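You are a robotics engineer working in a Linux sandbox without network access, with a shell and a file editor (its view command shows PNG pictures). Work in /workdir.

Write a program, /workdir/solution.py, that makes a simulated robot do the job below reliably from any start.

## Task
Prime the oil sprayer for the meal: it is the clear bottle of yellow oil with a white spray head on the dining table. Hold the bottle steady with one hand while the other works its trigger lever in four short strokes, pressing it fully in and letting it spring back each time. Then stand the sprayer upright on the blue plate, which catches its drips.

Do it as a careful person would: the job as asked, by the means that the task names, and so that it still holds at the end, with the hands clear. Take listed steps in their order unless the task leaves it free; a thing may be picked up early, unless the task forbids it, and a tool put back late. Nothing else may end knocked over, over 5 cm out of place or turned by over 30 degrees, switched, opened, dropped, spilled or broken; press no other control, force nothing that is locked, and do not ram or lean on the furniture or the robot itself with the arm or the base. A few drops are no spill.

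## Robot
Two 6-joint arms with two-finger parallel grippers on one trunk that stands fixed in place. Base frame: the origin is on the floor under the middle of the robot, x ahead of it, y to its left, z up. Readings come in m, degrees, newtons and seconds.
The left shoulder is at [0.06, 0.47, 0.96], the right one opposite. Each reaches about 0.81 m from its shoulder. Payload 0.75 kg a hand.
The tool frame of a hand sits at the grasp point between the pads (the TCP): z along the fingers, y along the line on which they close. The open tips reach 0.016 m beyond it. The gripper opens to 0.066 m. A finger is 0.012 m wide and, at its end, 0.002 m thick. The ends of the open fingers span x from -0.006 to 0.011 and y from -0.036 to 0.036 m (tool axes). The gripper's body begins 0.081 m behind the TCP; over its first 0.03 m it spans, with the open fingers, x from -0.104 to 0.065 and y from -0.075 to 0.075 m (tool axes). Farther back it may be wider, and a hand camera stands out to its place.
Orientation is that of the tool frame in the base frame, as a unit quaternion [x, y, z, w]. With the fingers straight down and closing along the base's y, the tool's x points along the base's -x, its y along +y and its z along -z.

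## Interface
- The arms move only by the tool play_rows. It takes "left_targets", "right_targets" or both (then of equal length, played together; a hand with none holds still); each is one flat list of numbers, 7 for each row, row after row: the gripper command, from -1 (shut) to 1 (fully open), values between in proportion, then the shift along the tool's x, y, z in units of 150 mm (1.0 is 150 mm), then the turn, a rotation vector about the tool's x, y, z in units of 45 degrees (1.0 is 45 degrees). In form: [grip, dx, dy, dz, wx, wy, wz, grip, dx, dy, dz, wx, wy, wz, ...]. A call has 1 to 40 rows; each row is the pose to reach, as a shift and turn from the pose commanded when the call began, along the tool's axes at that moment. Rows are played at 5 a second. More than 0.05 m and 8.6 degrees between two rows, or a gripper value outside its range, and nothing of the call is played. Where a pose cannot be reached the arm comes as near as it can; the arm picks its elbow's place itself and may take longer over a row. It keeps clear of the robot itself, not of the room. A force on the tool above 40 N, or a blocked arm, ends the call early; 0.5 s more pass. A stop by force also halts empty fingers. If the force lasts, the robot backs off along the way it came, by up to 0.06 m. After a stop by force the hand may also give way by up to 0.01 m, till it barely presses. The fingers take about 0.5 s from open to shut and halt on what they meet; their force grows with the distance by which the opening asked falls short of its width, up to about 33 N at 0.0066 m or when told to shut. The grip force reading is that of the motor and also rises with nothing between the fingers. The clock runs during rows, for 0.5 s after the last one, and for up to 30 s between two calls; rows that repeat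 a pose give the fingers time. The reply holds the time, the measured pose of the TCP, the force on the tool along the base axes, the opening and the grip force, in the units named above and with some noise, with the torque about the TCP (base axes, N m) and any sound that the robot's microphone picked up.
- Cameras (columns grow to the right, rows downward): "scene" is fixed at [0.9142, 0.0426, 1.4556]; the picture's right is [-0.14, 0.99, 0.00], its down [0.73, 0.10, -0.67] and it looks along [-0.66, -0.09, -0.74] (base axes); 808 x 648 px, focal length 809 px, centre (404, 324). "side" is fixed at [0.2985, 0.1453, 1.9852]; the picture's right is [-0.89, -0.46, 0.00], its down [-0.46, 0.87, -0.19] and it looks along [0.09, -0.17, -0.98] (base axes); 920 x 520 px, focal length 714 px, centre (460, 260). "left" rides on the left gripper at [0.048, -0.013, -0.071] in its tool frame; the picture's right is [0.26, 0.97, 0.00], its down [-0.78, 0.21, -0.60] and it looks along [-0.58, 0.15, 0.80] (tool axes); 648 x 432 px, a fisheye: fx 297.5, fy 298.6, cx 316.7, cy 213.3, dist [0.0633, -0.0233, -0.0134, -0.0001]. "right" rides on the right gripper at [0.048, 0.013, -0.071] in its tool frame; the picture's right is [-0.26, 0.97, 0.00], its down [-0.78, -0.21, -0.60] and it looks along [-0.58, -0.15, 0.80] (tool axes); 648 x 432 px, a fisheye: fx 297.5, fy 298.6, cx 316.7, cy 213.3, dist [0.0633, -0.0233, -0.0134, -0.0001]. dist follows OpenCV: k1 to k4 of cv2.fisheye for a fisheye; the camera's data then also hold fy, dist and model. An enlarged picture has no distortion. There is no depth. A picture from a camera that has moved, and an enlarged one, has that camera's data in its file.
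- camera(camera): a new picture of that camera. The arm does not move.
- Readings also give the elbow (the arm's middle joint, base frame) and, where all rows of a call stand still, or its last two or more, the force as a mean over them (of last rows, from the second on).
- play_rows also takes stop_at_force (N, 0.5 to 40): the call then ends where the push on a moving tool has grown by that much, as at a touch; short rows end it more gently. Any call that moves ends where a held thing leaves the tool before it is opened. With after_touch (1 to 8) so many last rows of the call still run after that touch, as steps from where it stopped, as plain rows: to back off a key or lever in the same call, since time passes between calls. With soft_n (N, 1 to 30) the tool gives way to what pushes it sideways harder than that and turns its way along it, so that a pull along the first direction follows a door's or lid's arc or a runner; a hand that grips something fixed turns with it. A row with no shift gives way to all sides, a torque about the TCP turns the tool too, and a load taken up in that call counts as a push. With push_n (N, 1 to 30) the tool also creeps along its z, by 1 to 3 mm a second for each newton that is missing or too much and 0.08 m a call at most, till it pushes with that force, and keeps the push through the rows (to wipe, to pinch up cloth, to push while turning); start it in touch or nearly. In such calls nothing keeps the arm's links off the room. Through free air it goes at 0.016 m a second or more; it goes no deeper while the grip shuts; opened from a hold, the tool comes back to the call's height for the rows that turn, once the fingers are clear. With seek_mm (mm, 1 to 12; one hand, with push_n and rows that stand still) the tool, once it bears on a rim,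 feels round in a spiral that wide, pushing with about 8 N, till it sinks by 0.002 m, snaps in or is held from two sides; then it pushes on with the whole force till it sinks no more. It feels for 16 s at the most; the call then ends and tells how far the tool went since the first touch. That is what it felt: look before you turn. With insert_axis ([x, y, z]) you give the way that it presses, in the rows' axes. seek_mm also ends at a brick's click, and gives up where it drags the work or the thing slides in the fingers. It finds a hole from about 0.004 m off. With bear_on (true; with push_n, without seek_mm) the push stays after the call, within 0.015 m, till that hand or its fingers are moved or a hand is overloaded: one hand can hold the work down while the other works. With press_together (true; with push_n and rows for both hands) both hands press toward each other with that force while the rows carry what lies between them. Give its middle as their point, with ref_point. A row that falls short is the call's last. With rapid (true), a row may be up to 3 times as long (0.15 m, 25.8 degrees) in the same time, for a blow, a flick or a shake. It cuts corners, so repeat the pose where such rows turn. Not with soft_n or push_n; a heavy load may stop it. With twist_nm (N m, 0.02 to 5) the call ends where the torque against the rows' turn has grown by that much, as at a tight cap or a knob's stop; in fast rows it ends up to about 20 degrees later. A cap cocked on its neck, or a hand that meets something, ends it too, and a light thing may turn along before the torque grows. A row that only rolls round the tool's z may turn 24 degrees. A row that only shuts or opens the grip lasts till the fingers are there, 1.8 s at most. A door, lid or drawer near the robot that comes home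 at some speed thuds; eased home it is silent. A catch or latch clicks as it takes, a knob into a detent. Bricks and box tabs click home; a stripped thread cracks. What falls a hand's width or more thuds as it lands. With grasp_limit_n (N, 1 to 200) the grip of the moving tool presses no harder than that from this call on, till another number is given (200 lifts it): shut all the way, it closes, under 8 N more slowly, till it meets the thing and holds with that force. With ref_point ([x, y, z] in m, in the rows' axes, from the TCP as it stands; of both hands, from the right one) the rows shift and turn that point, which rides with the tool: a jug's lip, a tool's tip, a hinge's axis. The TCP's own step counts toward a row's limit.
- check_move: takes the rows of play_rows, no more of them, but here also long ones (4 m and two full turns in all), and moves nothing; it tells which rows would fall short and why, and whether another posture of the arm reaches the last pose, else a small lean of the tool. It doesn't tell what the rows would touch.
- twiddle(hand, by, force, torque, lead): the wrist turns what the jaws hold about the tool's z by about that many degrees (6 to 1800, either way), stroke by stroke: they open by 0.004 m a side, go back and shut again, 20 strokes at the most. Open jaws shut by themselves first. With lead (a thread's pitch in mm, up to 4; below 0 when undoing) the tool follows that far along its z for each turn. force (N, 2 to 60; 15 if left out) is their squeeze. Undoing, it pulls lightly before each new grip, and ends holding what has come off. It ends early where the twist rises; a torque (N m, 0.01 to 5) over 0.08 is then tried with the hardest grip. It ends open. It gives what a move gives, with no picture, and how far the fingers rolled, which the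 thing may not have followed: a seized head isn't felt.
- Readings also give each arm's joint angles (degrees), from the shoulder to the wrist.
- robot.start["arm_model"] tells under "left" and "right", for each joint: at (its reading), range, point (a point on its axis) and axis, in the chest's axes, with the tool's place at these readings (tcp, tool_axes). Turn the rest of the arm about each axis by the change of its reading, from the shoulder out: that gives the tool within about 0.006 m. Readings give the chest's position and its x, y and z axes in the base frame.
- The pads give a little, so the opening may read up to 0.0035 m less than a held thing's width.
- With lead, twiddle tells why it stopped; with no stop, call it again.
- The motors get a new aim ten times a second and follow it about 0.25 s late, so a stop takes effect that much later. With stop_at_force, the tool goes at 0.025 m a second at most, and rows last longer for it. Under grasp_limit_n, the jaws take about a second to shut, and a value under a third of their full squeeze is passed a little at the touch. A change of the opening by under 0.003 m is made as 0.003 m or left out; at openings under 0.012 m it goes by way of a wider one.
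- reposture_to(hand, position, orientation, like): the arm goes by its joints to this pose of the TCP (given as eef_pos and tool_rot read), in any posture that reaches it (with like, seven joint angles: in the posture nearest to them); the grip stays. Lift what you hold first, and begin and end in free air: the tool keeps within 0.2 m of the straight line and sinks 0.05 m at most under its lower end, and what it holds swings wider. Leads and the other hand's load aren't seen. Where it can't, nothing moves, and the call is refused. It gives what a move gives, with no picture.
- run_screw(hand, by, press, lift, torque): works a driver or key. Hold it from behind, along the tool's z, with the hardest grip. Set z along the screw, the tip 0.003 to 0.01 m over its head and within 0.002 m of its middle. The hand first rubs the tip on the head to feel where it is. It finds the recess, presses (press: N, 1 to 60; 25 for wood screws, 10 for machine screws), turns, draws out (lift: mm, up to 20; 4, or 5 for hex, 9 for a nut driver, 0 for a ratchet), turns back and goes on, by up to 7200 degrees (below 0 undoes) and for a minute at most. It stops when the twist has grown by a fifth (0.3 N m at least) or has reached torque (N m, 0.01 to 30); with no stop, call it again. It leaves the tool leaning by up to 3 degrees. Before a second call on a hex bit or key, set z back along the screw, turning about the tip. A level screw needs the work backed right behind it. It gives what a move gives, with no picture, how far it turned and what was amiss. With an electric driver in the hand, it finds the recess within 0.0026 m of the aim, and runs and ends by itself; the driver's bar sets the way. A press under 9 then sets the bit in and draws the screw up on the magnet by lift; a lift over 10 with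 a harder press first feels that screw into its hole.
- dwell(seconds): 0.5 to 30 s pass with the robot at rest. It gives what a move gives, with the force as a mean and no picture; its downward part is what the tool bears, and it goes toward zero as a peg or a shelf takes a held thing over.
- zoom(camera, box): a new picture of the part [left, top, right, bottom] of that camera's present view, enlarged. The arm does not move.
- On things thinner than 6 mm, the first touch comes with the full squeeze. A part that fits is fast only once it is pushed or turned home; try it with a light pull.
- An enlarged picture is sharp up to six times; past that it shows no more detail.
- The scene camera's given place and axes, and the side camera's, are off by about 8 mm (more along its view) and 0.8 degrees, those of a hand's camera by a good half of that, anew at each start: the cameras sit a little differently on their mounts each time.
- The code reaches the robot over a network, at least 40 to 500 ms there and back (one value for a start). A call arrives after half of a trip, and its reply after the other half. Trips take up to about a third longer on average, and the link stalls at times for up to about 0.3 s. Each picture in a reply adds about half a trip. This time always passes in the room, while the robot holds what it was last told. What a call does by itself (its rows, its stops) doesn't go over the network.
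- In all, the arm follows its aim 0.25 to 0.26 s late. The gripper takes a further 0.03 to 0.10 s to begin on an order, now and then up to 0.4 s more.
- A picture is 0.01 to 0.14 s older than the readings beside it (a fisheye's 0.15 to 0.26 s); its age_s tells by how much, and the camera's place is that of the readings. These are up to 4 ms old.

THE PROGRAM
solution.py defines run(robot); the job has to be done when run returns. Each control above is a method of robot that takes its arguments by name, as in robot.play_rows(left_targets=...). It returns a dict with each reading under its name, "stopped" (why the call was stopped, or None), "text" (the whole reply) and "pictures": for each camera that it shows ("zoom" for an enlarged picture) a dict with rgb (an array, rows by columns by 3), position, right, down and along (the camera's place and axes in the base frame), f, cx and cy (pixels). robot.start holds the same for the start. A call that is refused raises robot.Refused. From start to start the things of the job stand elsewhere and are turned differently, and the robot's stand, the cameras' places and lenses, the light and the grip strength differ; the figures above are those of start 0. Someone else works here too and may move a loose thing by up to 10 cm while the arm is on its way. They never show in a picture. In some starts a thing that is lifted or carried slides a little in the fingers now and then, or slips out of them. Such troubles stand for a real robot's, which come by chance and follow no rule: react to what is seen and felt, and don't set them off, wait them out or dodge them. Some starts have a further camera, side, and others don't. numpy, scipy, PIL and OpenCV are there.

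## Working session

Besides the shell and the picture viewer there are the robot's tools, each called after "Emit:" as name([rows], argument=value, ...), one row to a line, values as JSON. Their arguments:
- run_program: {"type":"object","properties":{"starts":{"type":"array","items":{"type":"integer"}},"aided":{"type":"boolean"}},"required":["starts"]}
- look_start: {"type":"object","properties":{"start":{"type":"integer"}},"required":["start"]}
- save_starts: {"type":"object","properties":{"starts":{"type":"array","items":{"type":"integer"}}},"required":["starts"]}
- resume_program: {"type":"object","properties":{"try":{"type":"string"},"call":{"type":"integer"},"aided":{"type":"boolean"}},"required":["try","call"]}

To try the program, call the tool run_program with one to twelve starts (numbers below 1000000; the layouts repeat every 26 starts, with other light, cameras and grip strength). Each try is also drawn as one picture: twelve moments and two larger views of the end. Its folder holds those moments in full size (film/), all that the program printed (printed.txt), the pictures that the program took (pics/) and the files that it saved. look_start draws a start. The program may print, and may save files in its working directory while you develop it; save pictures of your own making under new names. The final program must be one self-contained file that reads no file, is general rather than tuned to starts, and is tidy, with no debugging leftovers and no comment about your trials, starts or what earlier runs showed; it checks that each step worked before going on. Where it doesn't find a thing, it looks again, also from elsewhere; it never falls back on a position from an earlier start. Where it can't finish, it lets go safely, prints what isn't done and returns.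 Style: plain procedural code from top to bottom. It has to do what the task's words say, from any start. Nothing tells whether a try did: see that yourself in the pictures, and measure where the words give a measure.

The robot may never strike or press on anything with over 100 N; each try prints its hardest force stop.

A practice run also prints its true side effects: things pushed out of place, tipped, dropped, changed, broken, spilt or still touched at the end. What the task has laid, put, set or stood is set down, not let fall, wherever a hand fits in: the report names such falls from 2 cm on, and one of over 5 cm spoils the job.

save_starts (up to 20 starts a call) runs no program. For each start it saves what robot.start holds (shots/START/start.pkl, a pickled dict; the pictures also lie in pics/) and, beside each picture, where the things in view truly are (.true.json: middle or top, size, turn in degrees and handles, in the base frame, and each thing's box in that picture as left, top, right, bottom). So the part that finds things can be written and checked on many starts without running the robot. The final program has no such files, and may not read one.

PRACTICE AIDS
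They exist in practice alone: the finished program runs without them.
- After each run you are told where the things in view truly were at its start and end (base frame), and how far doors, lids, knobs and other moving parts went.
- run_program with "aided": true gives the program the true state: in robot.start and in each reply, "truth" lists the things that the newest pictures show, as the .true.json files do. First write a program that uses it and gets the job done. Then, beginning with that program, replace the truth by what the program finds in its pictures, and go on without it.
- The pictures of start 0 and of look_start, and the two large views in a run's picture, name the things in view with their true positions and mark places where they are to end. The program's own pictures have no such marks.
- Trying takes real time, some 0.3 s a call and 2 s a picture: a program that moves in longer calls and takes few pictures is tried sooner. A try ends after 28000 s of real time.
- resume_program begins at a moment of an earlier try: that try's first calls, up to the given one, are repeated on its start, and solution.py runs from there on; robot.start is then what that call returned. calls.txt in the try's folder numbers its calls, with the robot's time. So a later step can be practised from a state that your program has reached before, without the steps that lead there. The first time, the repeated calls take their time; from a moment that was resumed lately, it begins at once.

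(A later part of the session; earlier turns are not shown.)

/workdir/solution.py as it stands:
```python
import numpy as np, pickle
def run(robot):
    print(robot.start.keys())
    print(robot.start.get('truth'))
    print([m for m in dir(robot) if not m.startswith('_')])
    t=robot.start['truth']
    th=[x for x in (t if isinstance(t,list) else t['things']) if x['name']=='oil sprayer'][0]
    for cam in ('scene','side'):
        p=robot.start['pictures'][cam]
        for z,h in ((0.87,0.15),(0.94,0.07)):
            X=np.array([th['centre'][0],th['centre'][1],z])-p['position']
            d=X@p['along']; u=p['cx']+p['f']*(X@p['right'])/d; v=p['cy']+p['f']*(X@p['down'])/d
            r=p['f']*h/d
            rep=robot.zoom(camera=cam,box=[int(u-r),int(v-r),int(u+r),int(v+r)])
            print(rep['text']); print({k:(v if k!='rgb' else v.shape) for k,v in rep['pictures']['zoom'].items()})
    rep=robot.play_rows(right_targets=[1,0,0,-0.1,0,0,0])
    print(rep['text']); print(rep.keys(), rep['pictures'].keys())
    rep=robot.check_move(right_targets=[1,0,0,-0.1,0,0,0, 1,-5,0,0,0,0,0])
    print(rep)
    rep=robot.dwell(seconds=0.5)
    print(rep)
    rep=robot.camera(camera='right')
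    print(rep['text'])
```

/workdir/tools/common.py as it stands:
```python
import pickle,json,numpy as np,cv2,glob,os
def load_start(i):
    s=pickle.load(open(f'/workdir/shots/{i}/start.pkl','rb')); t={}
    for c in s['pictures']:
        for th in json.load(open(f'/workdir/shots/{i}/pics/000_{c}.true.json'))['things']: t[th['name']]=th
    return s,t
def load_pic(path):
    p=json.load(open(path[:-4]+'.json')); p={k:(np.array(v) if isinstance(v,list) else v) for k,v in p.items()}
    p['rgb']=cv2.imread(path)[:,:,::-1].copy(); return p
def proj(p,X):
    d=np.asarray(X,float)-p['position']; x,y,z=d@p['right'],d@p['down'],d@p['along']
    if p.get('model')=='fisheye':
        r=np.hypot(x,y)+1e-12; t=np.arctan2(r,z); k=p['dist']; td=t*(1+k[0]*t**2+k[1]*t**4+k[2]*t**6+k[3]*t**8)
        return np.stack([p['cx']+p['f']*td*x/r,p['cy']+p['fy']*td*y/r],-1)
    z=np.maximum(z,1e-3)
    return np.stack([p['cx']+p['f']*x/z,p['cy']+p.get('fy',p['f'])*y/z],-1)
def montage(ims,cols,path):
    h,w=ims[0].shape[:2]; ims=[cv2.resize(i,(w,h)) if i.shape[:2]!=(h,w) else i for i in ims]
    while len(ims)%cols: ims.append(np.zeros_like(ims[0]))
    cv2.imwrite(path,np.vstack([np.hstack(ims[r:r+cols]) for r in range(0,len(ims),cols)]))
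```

View /tmp/top.png

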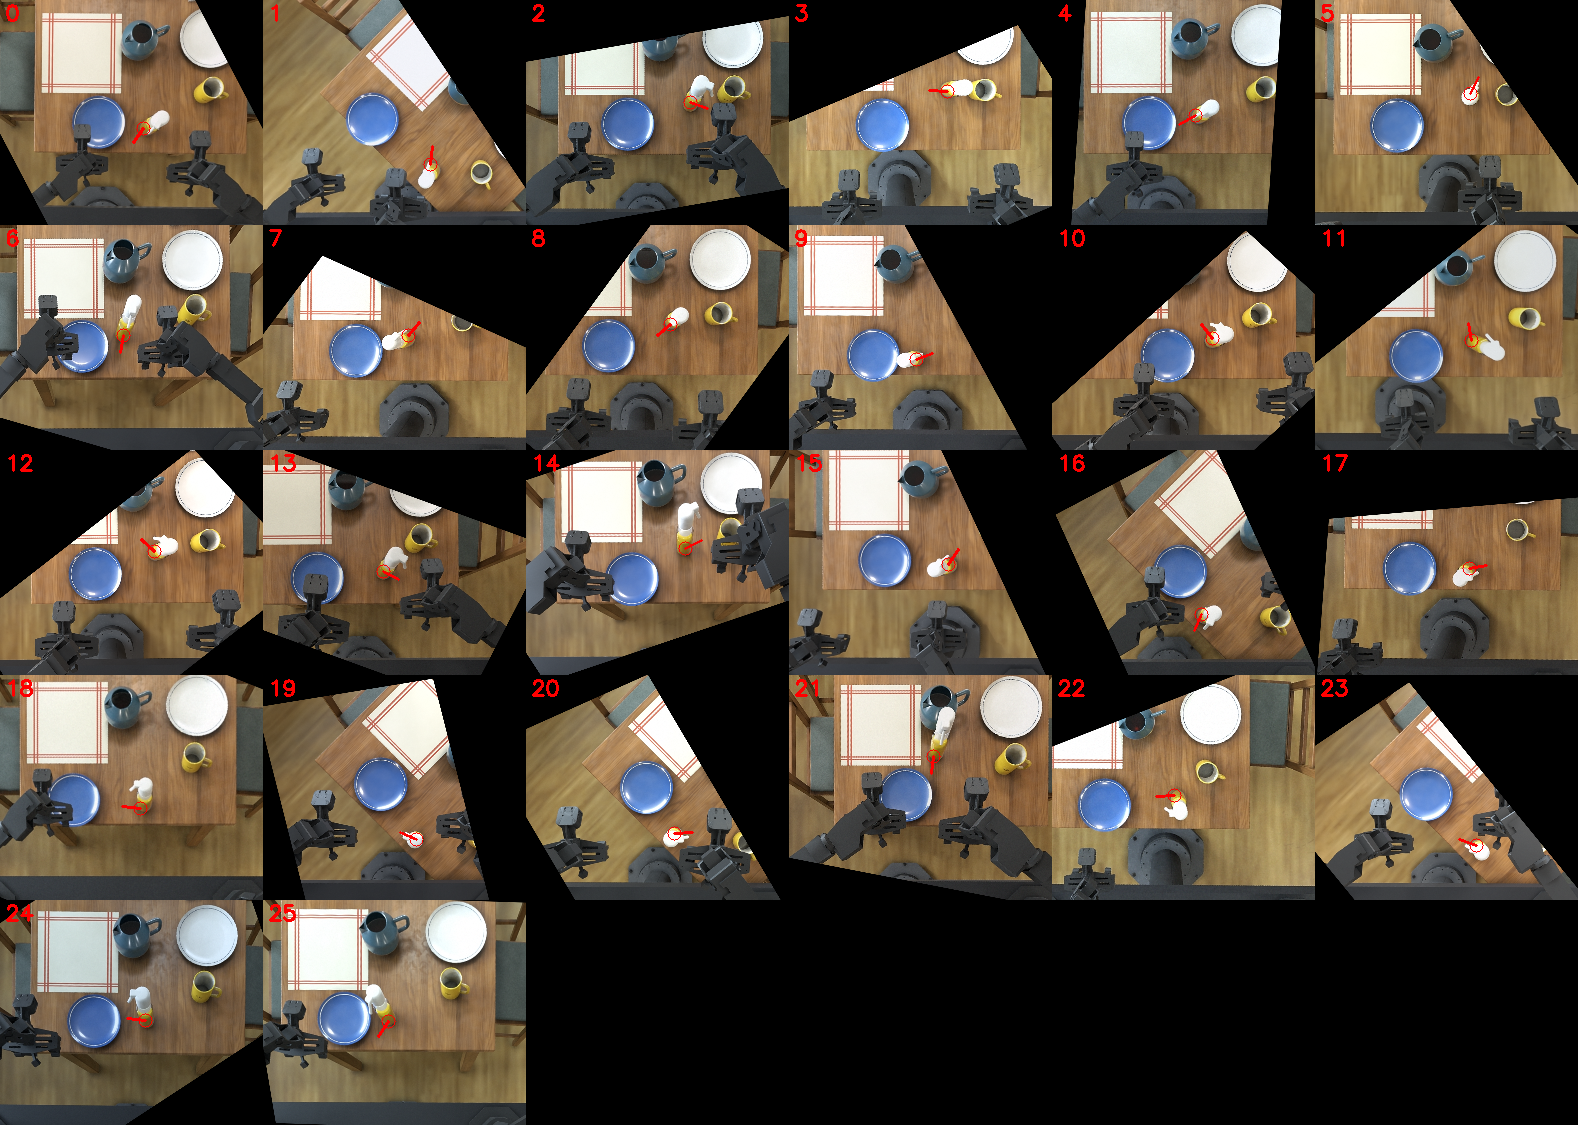

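```bash
cd /workdir; cat > /tmp/plat.py <<'EOF'
import sys; sys.path.insert(0,'/workdir/tools')
from common import *
def ray(p,u,v):
    d=p['along']+p['right']*(u-p['cx'])/p['f']+p['down']*(v-p['cy'])/p['f']; return p['position'],d/np.linalg.norm(d)
def tri(obs):
    A=np.zeros((3,3));b=np.zeros(3)
    for i,u,v in obs:
        s,_=load_start(i); o,d=ray(s['pictures']['scene'],u/0.75,v/0.75); M=np.eye(3)-np.outer(d,d); A+=M;b+=M@o
    return np.linalg.solve(A,b)
# front right top corner, front left top corner
print(tri([(22,727-606,691-486),(2,1290-1212,195),(6,90,1085-972),(9,137,318),(18,139,296),(15,195,1065-972)]))
print(tri([(22,1191-606,682-486),(9,548,186),(18,560,175),(12,343,648-486)]))
# sprayer dims from the zoom
p=load_pic('/workdir/runs/003_start15/pics/001_zoom.png'); q=load_pic('/workdir/runs/003_start15/pics/002_zoom.png')
ax=np.array([0.543,-0.187])+0.004*np.array([np.cos(np.radians(145)),np.sin(np.radians(145))]); a=np.radians(145+180); n=np.array([np.cos(a),np.sin(a),0]); m=np.array([-n[1],n[0],0])
ims=[]
for pic in (p,q):
    im=pic['rgb'][:,:,::-1].copy(); O=np.array([*ax,0.75])
    sh=np.array([0,0.])
    top=proj(pic,O+[0,0,0.24]); print(top)
    sh=(np.array([416,158.])-proj(q,O+[0,0,0.24]))*pic['f']/q['f']
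    th=np.linspace(0,2*np.pi,60)
    for r,z in ((0.03,0.003),(0.027,0.006),(0.027,0.095),(0.03,0.128),(0.0225,0.135),(0.0225,0.168),(0.0235,0.172),(0.0235,0.232),(0.016,0.24)):
        uv=proj(pic,O+np.stack([r*np.cos(th),r*np.sin(th),0*th+z],1))+sh; cv2.polylines(im,[np.round(uv*8).astype(np.int32)],False,(0,0,255),1,cv2.LINE_AA,3)
    for seg in ([(0.031,0,0.22),(0.046,0,0.18),(0.051,0,0.166)],[(0,.009,.24),(.038,.009,.24),(.038,-.009,.24),(0,-.009,.24)],[(0.02,.009,.22),(.038,.009,.22),(.038,-.009,.22),(0.02,-.009,.22)]):
        uv=proj(pic,np.array([O+s[0]*n+s[1]*m+[0,0,s[2]] for s in seg]))+sh; cv2.polylines(im,[np.round(uv*8).astype(np.int32)],False,(255,0,0),1,cv2.LINE_AA,3)
    ims.append(im[:,150:650])
montage(ims,2,'/tmp/a.png')
EOF
python3 /tmp/plat.py
```

```text
[ 0.16395765 -0.61116344  0.82249234]
[0.19482395 0.55877788 0.85362878]
[380.48904028 100.32969765]
[394.2653315  123.85823557]
```

View /tmp/a.png

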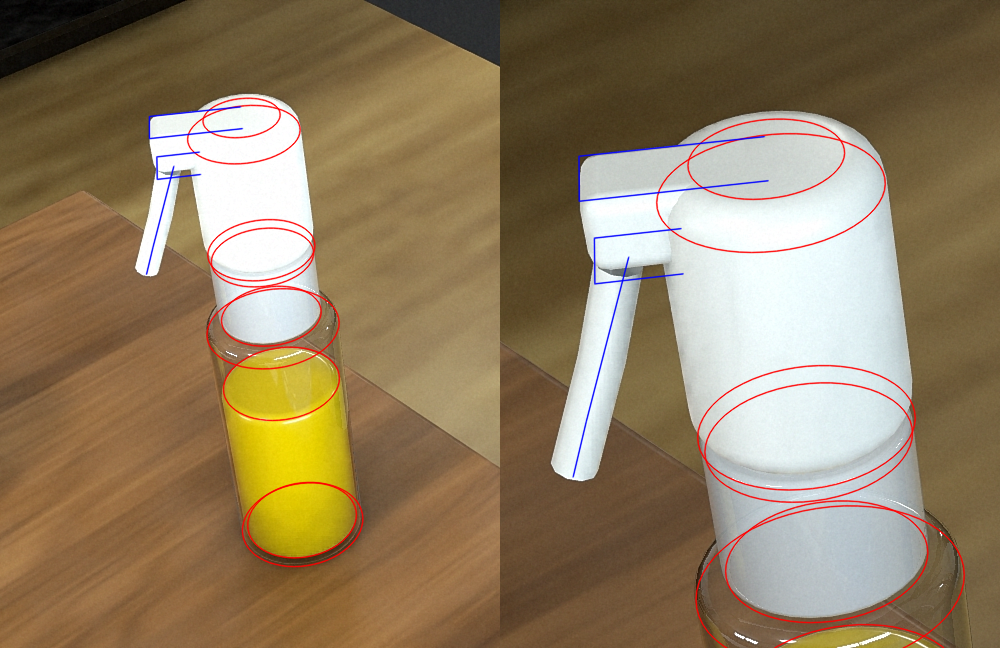

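```bash
cd /workdir; mkdir -p exp; cat > exp/lib.py <<'EOF'
import numpy as np, pickle, cv2
from scipy.spatial.transform import Rotation as Rot
SIGN={'left':-1,'right':1}
SH={'left':np.array([0.06,0.47,0.96]),'right':np.array([0.06,-0.47,0.96])}
def Rz(a): a=np.radians(a); return np.array([[np.cos(a),-np.sin(a),0],[np.sin(a),np.cos(a),0],[0,0,1]])
def Ry(a): a=np.radians(a); return np.array([[np.cos(a),0,np.sin(a)],[0,1,0],[-np.sin(a),0,np.cos(a)]])
def aim(az,pitch,roll=0): return Rz(az)@Ry(90+pitch)@Rz(roll)
def fk(h,q):
    s=SIGN[h]; A=Rz(s*q[0]); e=SH[h]+A@Ry(q[1])@[0.06,0,0.3]; F=A@Ry(q[1]+q[3]); w=e+F@[0,0,0.3]
    R=F@Rz(s*q[4])@Ry(q[5])@Rz(s*q[6]); return w+0.2*R[:,2],R
def ik(h,p,R):
    s=SIGN[h]; w=p-0.2*R[:,2]-SH[h]; d=np.linalg.norm(w); L=np.hypot(.06,.3)
    if d>L+0.3: return None
    az=np.degrees(np.arctan2(w[1],w[0])); th=np.degrees(np.arctan2(np.hypot(w[0],w[1]),w[2]))
    up=th-np.degrees(np.arccos((L*L+d*d-.09)/(2*L*d))); fo=th+np.degrees(np.arccos((.09+d*d-L*L)/(.6*d)))
    q2=up-11.31; M=(Rz(az)@Ry(fo)).T@R
    out=[]
    for sg in (1,-1):
        q6=sg*np.degrees(np.arccos(np.clip(M[2,2],-1,1))); q5=np.degrees(np.arctan2(sg*M[1,2],sg*M[0,2])); q7=np.degrees(np.arctan2(sg*M[2,1],-sg*M[2,0]))
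        out.append(np.array([s*az,q2,0,fo-q2,s*q5,q6,s*q7]))
    return min(out,key=lambda q:abs(q[4]))
class Bot:
    def __init__(s,robot): s.r=robot; s.last=robot.start; s.grip={'left':1,'right':1}; s.log=[]
    def call(s,name,**k):
        rep=getattr(s.r,name)(**k)
        if 'left_eef_pos' in rep: s.last=rep
        if rep.get('stopped'): print('STOPPED',name,rep['stopped'])
        s.log.append((name,k,{a:b for a,b in rep.items() if a!='pictures'}))
        s.truth={t['name']:t for t in rep.get('truth',[])}
        return rep
    def pose(s,h): return np.array(s.last[h+'_eef_pos']),Rot.from_quat(s.last[h+'_tool_rot']).as_matrix()
    def rows(s,h,dp,dR=None,n=None,step=0.03,grip=None,hold=1):
        p,R=s.pose(h); rv=np.zeros(3) if dR is None else R.T@Rot.from_matrix(dR).as_rotvec(); d=R.T@np.array(dp,float)
        n=n or max(1,int(np.ceil(max(np.linalg.norm(d)/step,np.degrees(np.linalg.norm(rv))/6))))
        if grip is not None: s.grip[h]=grip
        out=[]
        for k in list(range(1,n+1))+[n]*hold: out+=[s.grip[h],*(d*k/n/0.15),*(np.degrees(rv)*k/n/45)]
        return [float(x) for x in out]
    def shift(s,h,dp,dR=None,n=None,step=0.03,grip=None,hold=1,**k): return s.call('play_rows',**{h+'_targets':s.rows(h,dp,dR,n,step,grip,hold)},**k)
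    def move(s,h,p,R=None,it=1,**k):
        for _ in range(it):
            p0,R0=s.pose(h); rep=s.shift(h,p-p0,None if R is None else R@R0.T,**k)
            p0,R0=s.pose(h); print(' move',h,'err mm',np.round((p0-p)*1e3,1),'deg',None if R is None else np.round(np.degrees(Rot.from_matrix(R0@R.T).as_rotvec()),1),'F',s.last[h+'_force'],'t',s.last['t'])
        return rep
    def repost(s,h,p,R):
        q=ik(h,p,R); print('ik',np.round(q,1))
        rep=s.call('reposture_to',hand=h,position=[float(x) for x in p],orientation=[float(x) for x in Rot.from_matrix(R).as_quat()],like=[float(x) for x in q])
        p0,R0=s.pose(h); print(' repost',h,'err mm',np.round((p0-p)*1e3,1),np.round(np.degrees(Rot.from_matrix(R0@R.T).as_rotvec()),1),s.last[h+'_joint angles'],'t',s.last['t'])
    def sprayer(s):
        o=s.truth['oil sprayer']; g=s.truth['oil sprayer trigger']; a=np.radians(o['yaw'])
        return np.array([o['centre'][0]+0.004*np.cos(a),o['centre'][1]+0.004*np.sin(a),o['foot_top_z'][0]]),o['yaw']+180
    def show(s,tag=''):
        o=s.truth.get('oil sprayer',{}); g=s.truth.get('oil sprayer trigger',{})
        print(tag,'t',s.last['t'],'spr',o.get('centre'),'yaw',o.get('yaw'),'tilt',o.get('tilt'),'trig',g.get('now'),'| L',s.last['left_eef_pos'],s.last['left_force'],s.last['left_opening'],'| R',s.last['right_eef_pos'],s.last['right_force'],s.last['right_opening'],s.last['right_gripper_force'])
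EOF
cat > exp/e1.py <<'EOF'
def run(robot):
    b=Bot(robot); b.truth={t['name']:t for t in robot.start['truth']}
    P,taz=b.sprayer(); print(P,taz)
    print(fk('right',robot.start['right_joint angles']),b.pose('right'))
    az=taz-90; R=aim(az,15); hd=np.array([np.cos(np.radians(az)),np.sin(np.radians(az)),0])
    G=P+[0,0,0.115]
    b.repost('right',G-0.11*hd+[0,0,0.17],R)
    b.call('camera',camera='right')
    b.move('right',G-0.10*hd,R,it=2)
    b.call('camera',camera='right'); b.call('camera',camera='scene')
    rep=b.call('zoom',camera='right',box=[160,40,560,400]); print(rep['text'],{k:v for k,v in rep['pictures']['zoom'].items() if k!='rgb'})
    b.move('right',G-0.055*hd,R,it=3)
    b.call('camera',camera='right')
    RL=aim(taz-180,0); T=P+[0,0,0.176]; d=RL[:,2]
    b.repost('left',T-0.17*d+[0,0,0.08],RL)
    b.move('left',T-0.11*d,RL,it=2)
    b.call('camera',camera='left')
    b.shift('left',[0,0,0],grip=-1,hold=3)
    b.call('camera',camera='left'); b.call('camera',camera='scene'); b.show()
EOF
cat exp/lib.py exp/e1.py > solution.py
```

```text
(no output)
```

Emit:
run_program(starts=[0], aided=true)

```text
start 0: the program ran to its end; ended at 19 s after 18 calls; force stops 0; side effects: none; picture: runs/004_start0/film.png
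truly, at the start (base frame, m): oil sprayer middle [0.487, -0.123, 0.87], turned -35.0 degrees; oil sprayer trigger middle [0.456, -0.101, 0.943], turned to -0.0 degrees (shut 0.0, open 20.0); side plate middle [0.51, 0.07, 0.761], turned 90.0 degrees
truly, at the end (base frame, m): oil sprayer middle [0.487, -0.123, 0.87], turned -35.0 degrees; oil sprayer trigger middle [0.456, -0.101, 0.943], turned to -0.0 degrees (shut 0.0, open 20.0); side plate middle [0.51, 0.07, 0.761], turned 90.0 degrees; mug middle [0.624, -0.367, 0.798], turned -110.0 degrees; tea jug middle [0.829, -0.105, 0.807], turned -70.0 degrees
truly, parts that move: oil sprayer trigger turns from 0 (shut) to 20 (open) degrees: -0 at the start, -0 to -0 on the way, -0 at the end
[ 0.49027661 -0.12529431  0.75      ] 145.0
(array([ 0.30730381, -0.17577703,  1.07307257]), array([[-0.99995585, -0.00190939, -0.00920025],
       [-0.00183374,  0.9999645 , -0.00822438],
       [ 0.00921562, -0.00820715, -0.99992385]])) (array([ 0.307 , -0.1761,  1.0737]), array([[-0.999966  , -0.00202395, -0.00799379],
       [-0.00197595,  0.99998   , -0.00600784],
       [ 0.00800579, -0.00599184, -0.99995   ]]))
ik [ 20.6  -5.3   0.  131.6 -64.3 -37.3  48.8]
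 repost right err mm [  2.1   1.3 -13.9] [-1.1  1.7 -0.4] [20.9, -3.5, 0.0, 131.4, -64.3, -36.5, 48.7] t 3.4
 move right err mm [-2.7 -1.5  7.6] deg [ 0.4 -0.6  0.5] F [-7.1, -4.4, 8.1] t 5.6
 move right err mm [1.4 1.  0.9] deg [ 0.4 -0.2 -0.2] F [-5.3, -3.9, 8.2] t 6.6
1.14 times; it has an f, cx and cy of its own {'position': array([ 0.3773, -0.265 ,  0.8374]), 'right': array([-0.7546,  0.6079,  0.2474]), 'down': array([-0.0528, -0.432 ,  0.9003]), 'along': array([0.6542, 0.6663, 0.358 ]), 'f': 340.5, 'cx': 223.8, 'cy': 307.3, 'age_s': 0.232}
 move right err mm [-0.   1.2 -0.8] deg [-0.1 -0.4  0. ] F [-6.8, -6.7, 7.1] t 8.3
 move right err mm [-0.9  0.9 -2.5] deg [-0.2  0.5  0.1] F [-5.8, -2.0, 1.7] t 9.3
 move right err mm [ 0.7 -0.4 -2.5] deg [-0.3  0.4 -0.1] F [0.2, -0.2, 0.8] t 10.3
ik [ 71.6  24.9   0.  107.1  48.  -53.4 -33.5]
 repost left err mm [ 1.8 -0.8 -2.1] [-0.1  0.5 -0.1] [71.4, 25.3, 0.0, 106.7, 47.9, -52.9, -33.2] t 14.1
 move left err mm [-3.6  3.7 -5.2] deg [1.4 0.3 0.2] F [-7.2, 15.3, 5.6] t 15.7
 move left err mm [ 0.   0.3 -0.4] deg [-0.1 -0.1 -0.2] F [-7.7, 15.1, 7.2] t 16.7
 t 18.7 spr [0.487, -0.123, 0.87] yaw -35.0 tilt 0 trig -0.0 | L [0.4004, -0.0623, 0.9259] [-4.3, 8.5, 5.5] 0.0 | R [0.4597, -0.1708, 0.8632] [0.6, 0.6, 0.2] 0.066 0.0
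```

```bash
cd /workdir; ls runs/004_start0/pics/*.png; cat > tools/mont.py <<'EOF'
import sys; sys.path.insert(0,'/workdir/tools')
from common import *
# usage: mont.py cols width files...
cols=int(sys.argv[1]); w=int(sys.argv[2]); ims=[]
for f in sys.argv[3:]:
    im=cv2.imread(f); h=int(w*2/3); s=min(w/im.shape[1],h/im.shape[0]); im=cv2.resize(im,None,fx=s,fy=s,interpolation=cv2.INTER_AREA)
    c=np.zeros((h,w,3),np.uint8); c[:min(h,im.shape[0]),:min(w,im.shape[1])]=im[:h,:w]; cv2.putText(c,f.split('/')[-1][:-4],(4,14),0,0.5,(0,0,255),1); ims.append(c)
montage(ims,cols,'/tmp/a.png')
EOF
python3 tools/mont.py 3 648 $(ls runs/004_start0/pics/*.png | grep -v 000_)
```

```text
runs/004_start0/pics/000_left.png
runs/004_start0/pics/000_right.png
runs/004_start0/pics/000_scene.png
runs/004_start0/pics/000_side.png
runs/004_start0/pics/002_right.png
runs/004_start0/pics/006_right.png
runs/004_start0/pics/007_scene.png
runs/004_start0/pics/008_zoom.png
runs/004_start0/pics/012_right.png
runs/004_start0/pics/017_left.png
runs/004_start0/pics/019_left.png
runs/004_start0/pics/020_scene.png
```

View /tmp/a.png

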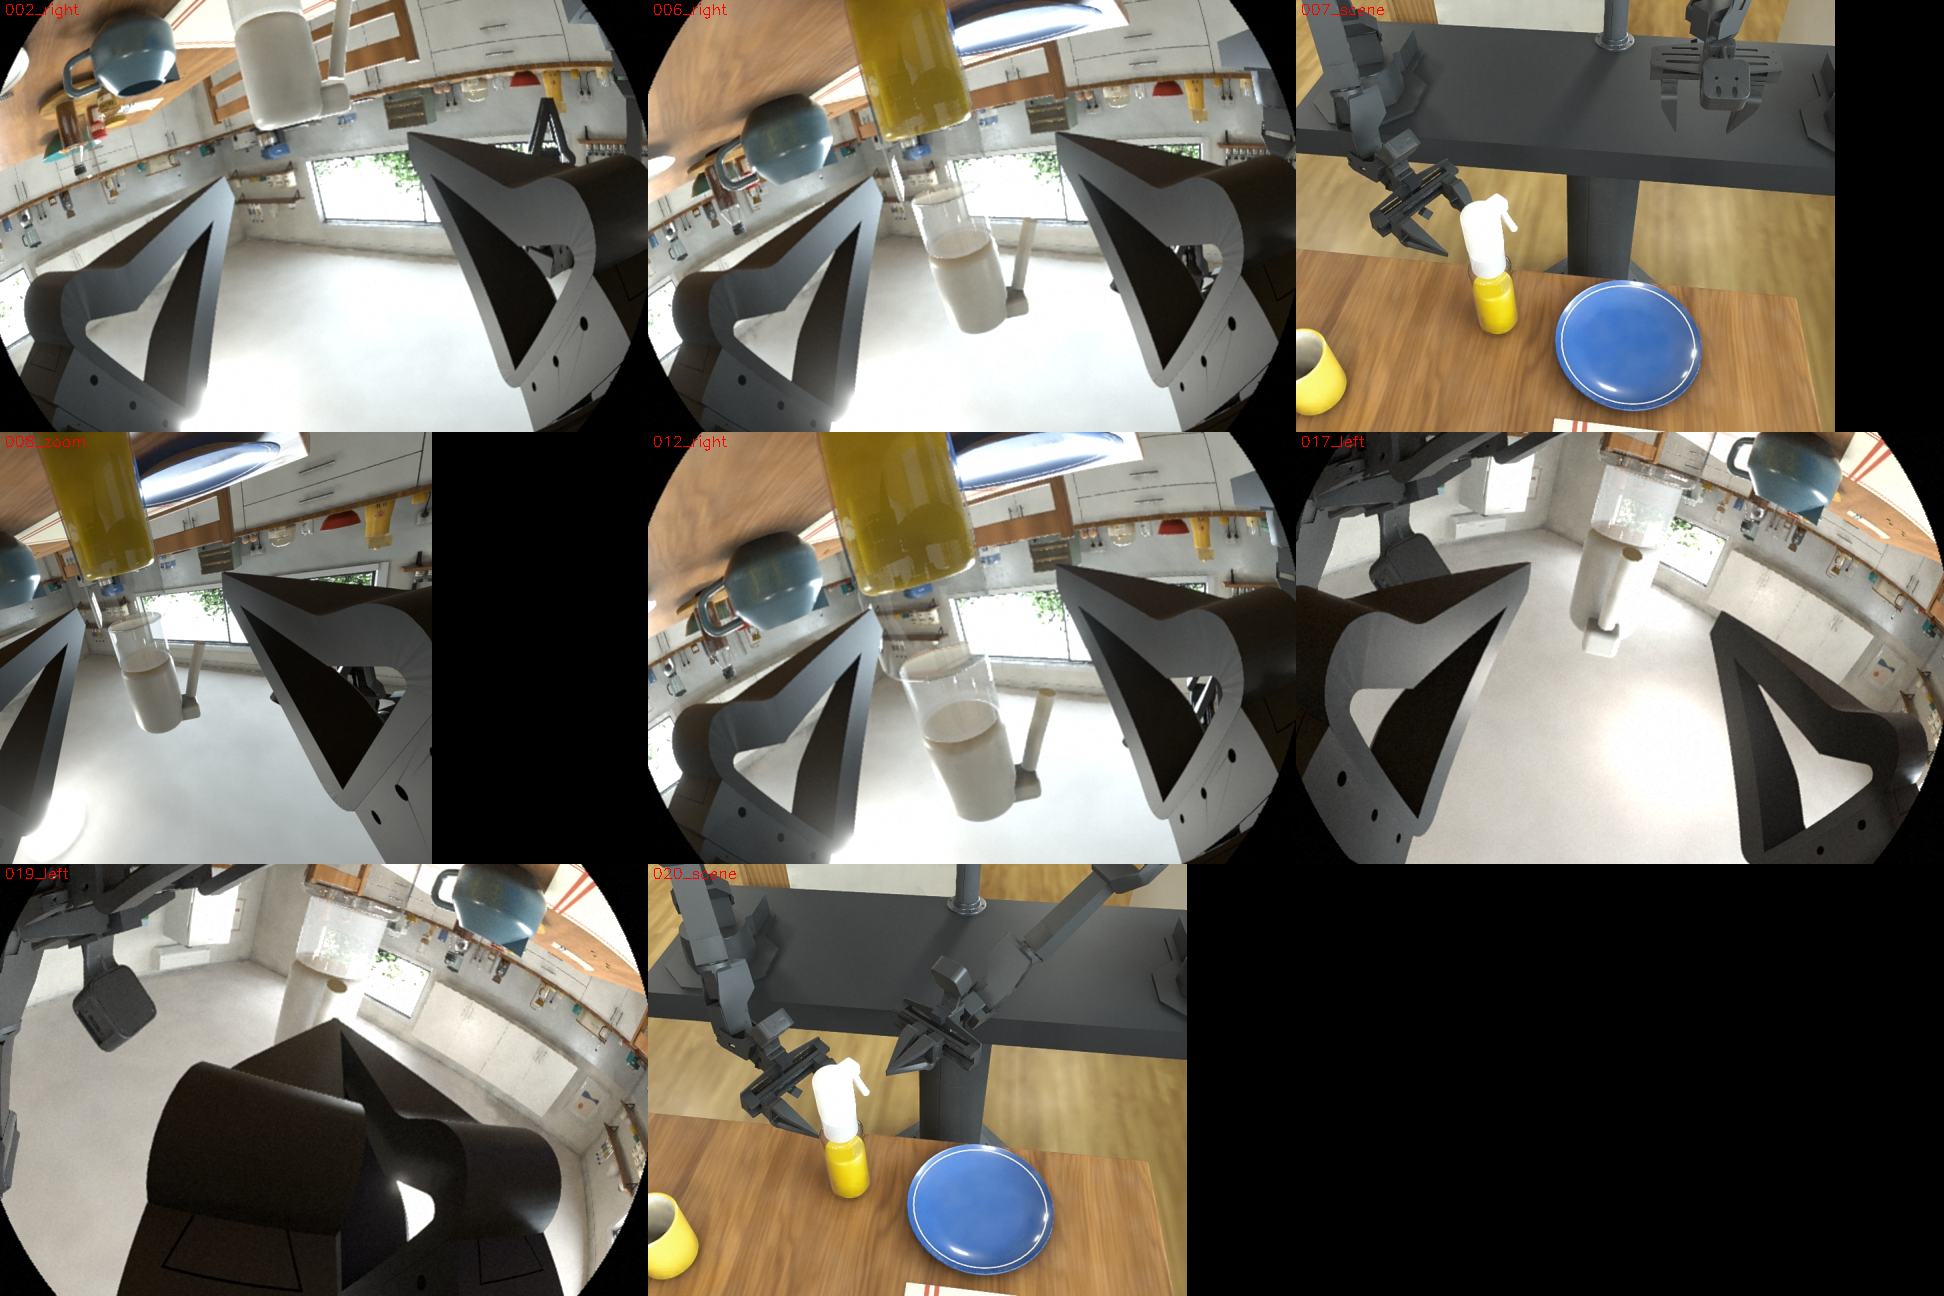

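```bash
cd /workdir; cat >> tools/common.py <<'EOF'
def wire(im,pic,O,taz,R=np.eye(3),col=(0,0,255),s=1):
    a=np.radians(taz); n=np.array([np.cos(a),np.sin(a),0]); m=np.array([-n[1],n[0],0]); th=np.linspace(0,2*np.pi,60)
    def dr(P): cv2.polylines(im,[np.round(((proj(pic,O+P@R.T)+0.5)*s-0.5)*8).astype(np.int32)],False,col,1,cv2.LINE_AA,3)
    for r,z in ((0.027,0.006),(0.027,0.095),(0.0225,0.135),(0.0235,0.172),(0.0235,0.232)): dr(np.stack([r*np.cos(th),r*np.sin(th),0*th+z],1))
    for seg in ([(0.031,0,0.22),(0.046,0,0.18),(0.051,0,0.166)],[(0,.009,.24),(.038,.009,.24),(.038,-.009,.24),(0,-.009,.24)]): dr(np.array([q[0]*n+q[1]*m+[0,0,q[2]] for q in seg]))
EOF
cat > /tmp/o.py <<'EOF'
import sys; sys.path.insert(0,'/workdir/tools')
from common import *
ims=[]
for f in ['000_right','006_right','012_right','017_left']:
    p=load_pic(f'/workdir/runs/004_start0/pics/{f}.png'); im=p['rgb'][:,:,::-1].copy()
    wire(im,p,np.array([0.4903,-0.1253,0.75]),145); ims.append(im)
montage(ims,2,'/tmp/a.png')
EOF
python3 /tmp/o.py
```

```text
(no output)
```

View /tmp/a.png

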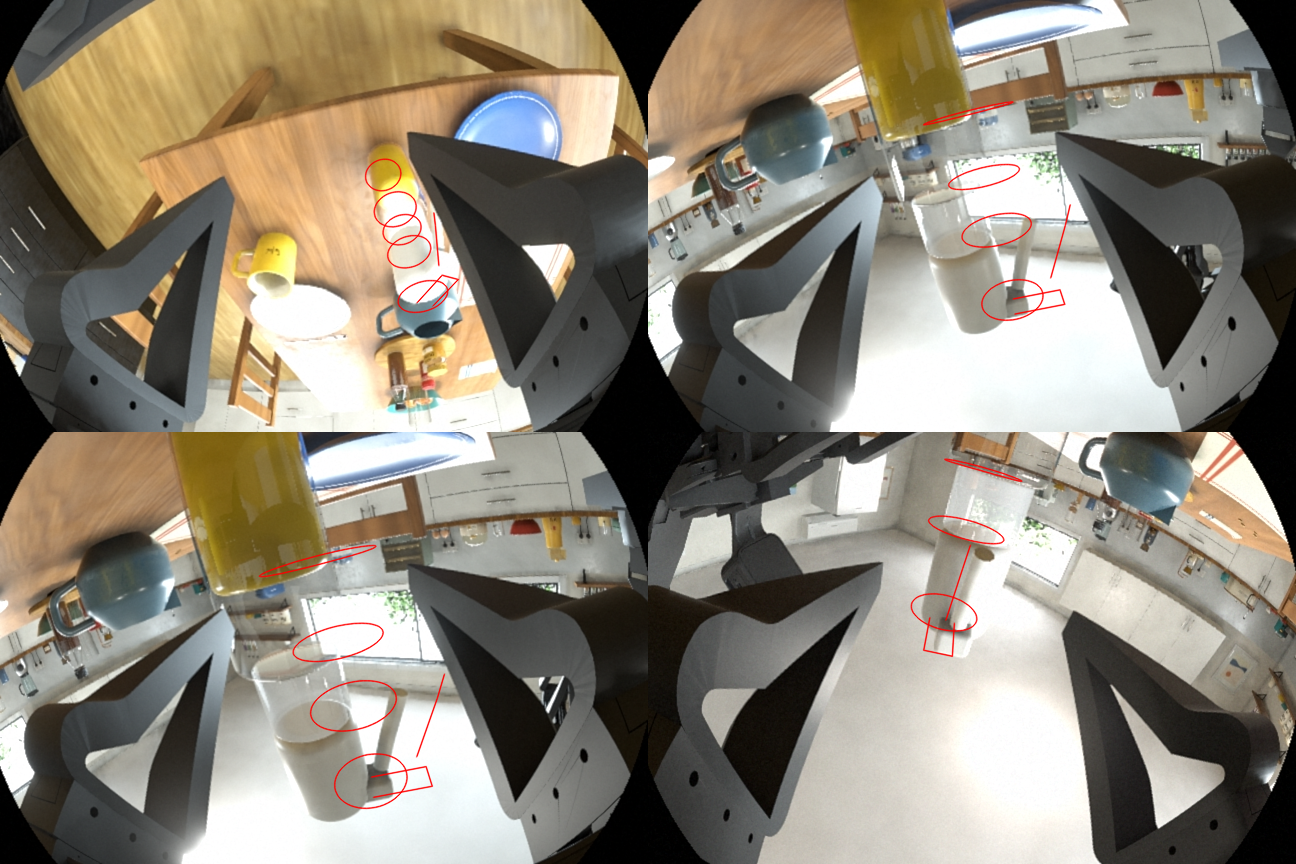

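```bash
cd /workdir; cat > /tmp/o.py <<'EOF'
import sys; sys.path.insert(0,'/workdir/tools')
from common import *
ims=[]
for h in ('left','right'):
    st=np.array([load_start(i)[0]['pictures'][h]['rgb'] for i in range(26)])
    print(h,set((load_start(i)[0]['pictures'][h]['f'],load_start(i)[0]['pictures'][h]['cx'],load_start(i)[0]['pictures'][h]['cy']) for i in range(26)))
    ims.append(st.mean(0).astype(np.uint8)[:,:,::-1])
for i in (10,4):
    ims.append(load_start(i)[0]['pictures']['right']['rgb'][:,:,::-1])
montage(ims,2,'/tmp/a.png')
from scipy.spatial.transform import Rotation as Rot
for i in range(0,26,5):
    s,_=load_start(i)
    for h in ('left','right'):
        p=s['pictures'][h]; R=Rot.from_quat(s[h+'_tool_rot']).as_matrix(); print(i,h,np.round(R.T@(p['position']-s[h+'_eef_pos']),4),np.round(R.T@p['right'],3),np.round(R.T@p['along'],3))
EOF
python3 /tmp/o.py
```

```text
left {(297.5, 316.7, 213.3)}
right {(297.5, 316.7, 213.3)}
0 left [ 0.0477 -0.0132 -0.0708] [0.257 0.967 0.001] [-0.577  0.153  0.802]
0 right [ 0.0481  0.0126 -0.0709] [-0.256  0.967  0.002] [-0.576 -0.155  0.802]
5 left [ 0.0483 -0.0122 -0.0703] [0.256 0.967 0.001] [-0.576  0.151  0.803]
5 right [ 0.0473  0.0128 -0.0712] [-0.256  0.967  0.003] [-0.575 -0.155  0.803]
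10 left [ 0.0488 -0.0122 -0.0703] [ 0.256  0.967 -0.   ] [-0.576  0.153  0.803]
10 right [ 0.0478  0.0132 -0.0711] [-0.256  0.967  0.001] [-0.576 -0.153  0.803]
15 left [ 0.0475 -0.0127 -0.0704] [ 0.256  0.967 -0.   ] [-0.578  0.153  0.802]
15 right [ 0.0479  0.0125 -0.071 ] [-0.257  0.967  0.001] [-0.577 -0.155  0.802]
20 left [ 0.0475 -0.0127 -0.0706] [ 0.255  0.967 -0.002] [-0.576  0.154  0.803]
20 right [ 0.0483  0.0122 -0.071 ] [-0.255  0.967 -0.001] [-0.577 -0.151  0.803]
25 left [ 0.0484 -0.0127 -0.0702] [0.255 0.967 0.   ] [-0.58   0.153  0.8  ]
25 right [ 0.0483  0.0131 -0.071 ] [-0.257  0.966 -0.002] [-0.578 -0.152  0.802]
```

View /tmp/a.png

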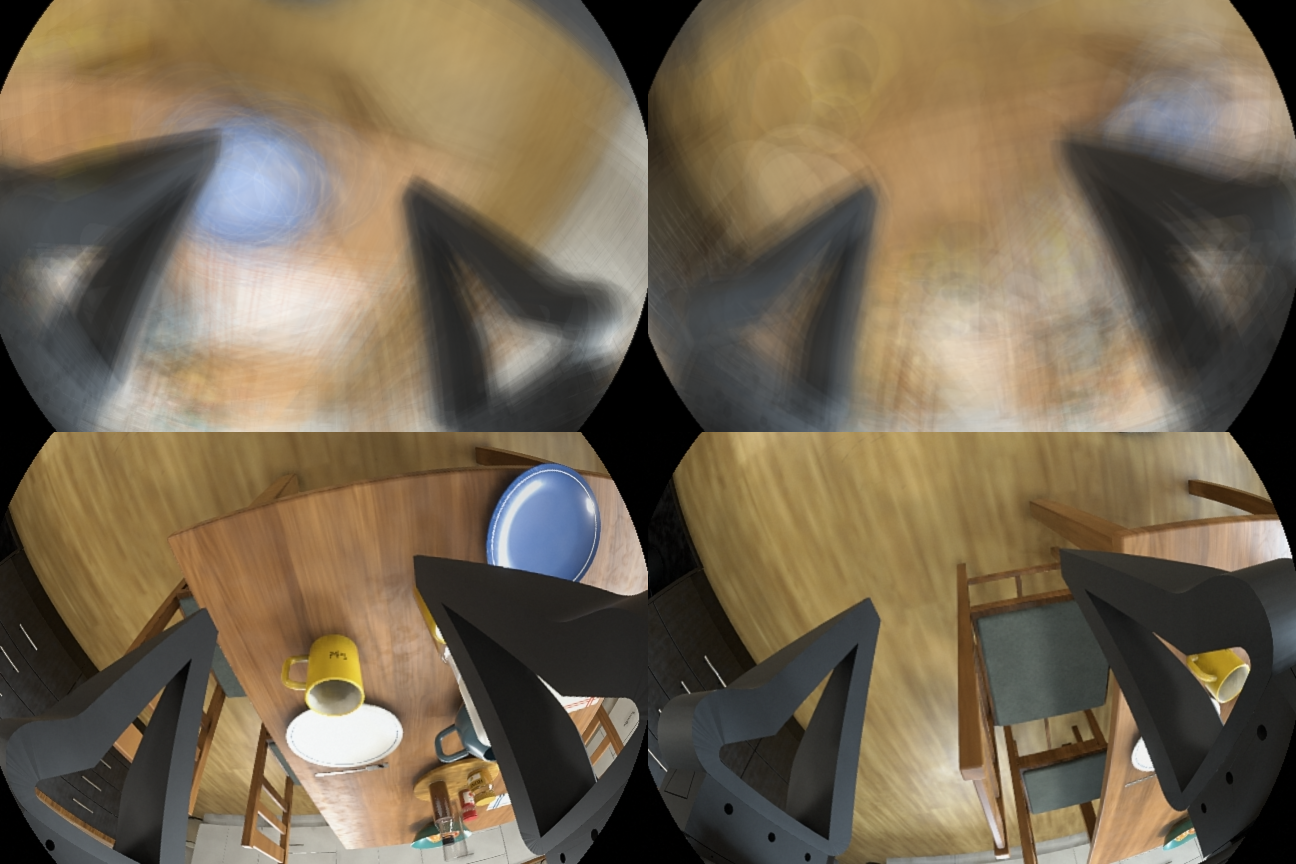

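```bash
cd /workdir; cat > /tmp/o.py <<'EOF'
import sys; sys.path.insert(0,'/workdir/tools')
from common import *
ims=[]
for f,boxes in (('002_right',[(120,130,280,290),(380,100,540,260)]),('017_left',[(110,100,270,260),(380,140,540,300)])):
    p=load_pic(f'/workdir/runs/004_start0/pics/{f}.png'); im=(255*(p['rgb'][:,:,::-1]/255.)**0.7).astype(np.uint8)
    for l,t,r,b in boxes:
        c=cv2.resize(im[t:b,l:r],None,fx=3,fy=3,interpolation=cv2.INTER_CUBIC)
        for u in range(l,r,20): cv2.putText(c,str(u),((u-l)*3,10),0,0.35,(0,0,255),1); cv2.line(c,((u-l)*3+1,12),((u-l)*3+1,18),(0,0,255))
        for v in range(t+20,b,20): cv2.putText(c,str(v),(8,(v-t)*3+4),0,0.35,(0,0,255),1); cv2.line(c,(0,(v-t)*3+1),(6,(v-t)*3+1),(0,0,255))
        ims.append(c)
montage(ims,2,'/tmp/a.png')
EOF
python3 /tmp/o.py
```

```text
(no output)
```

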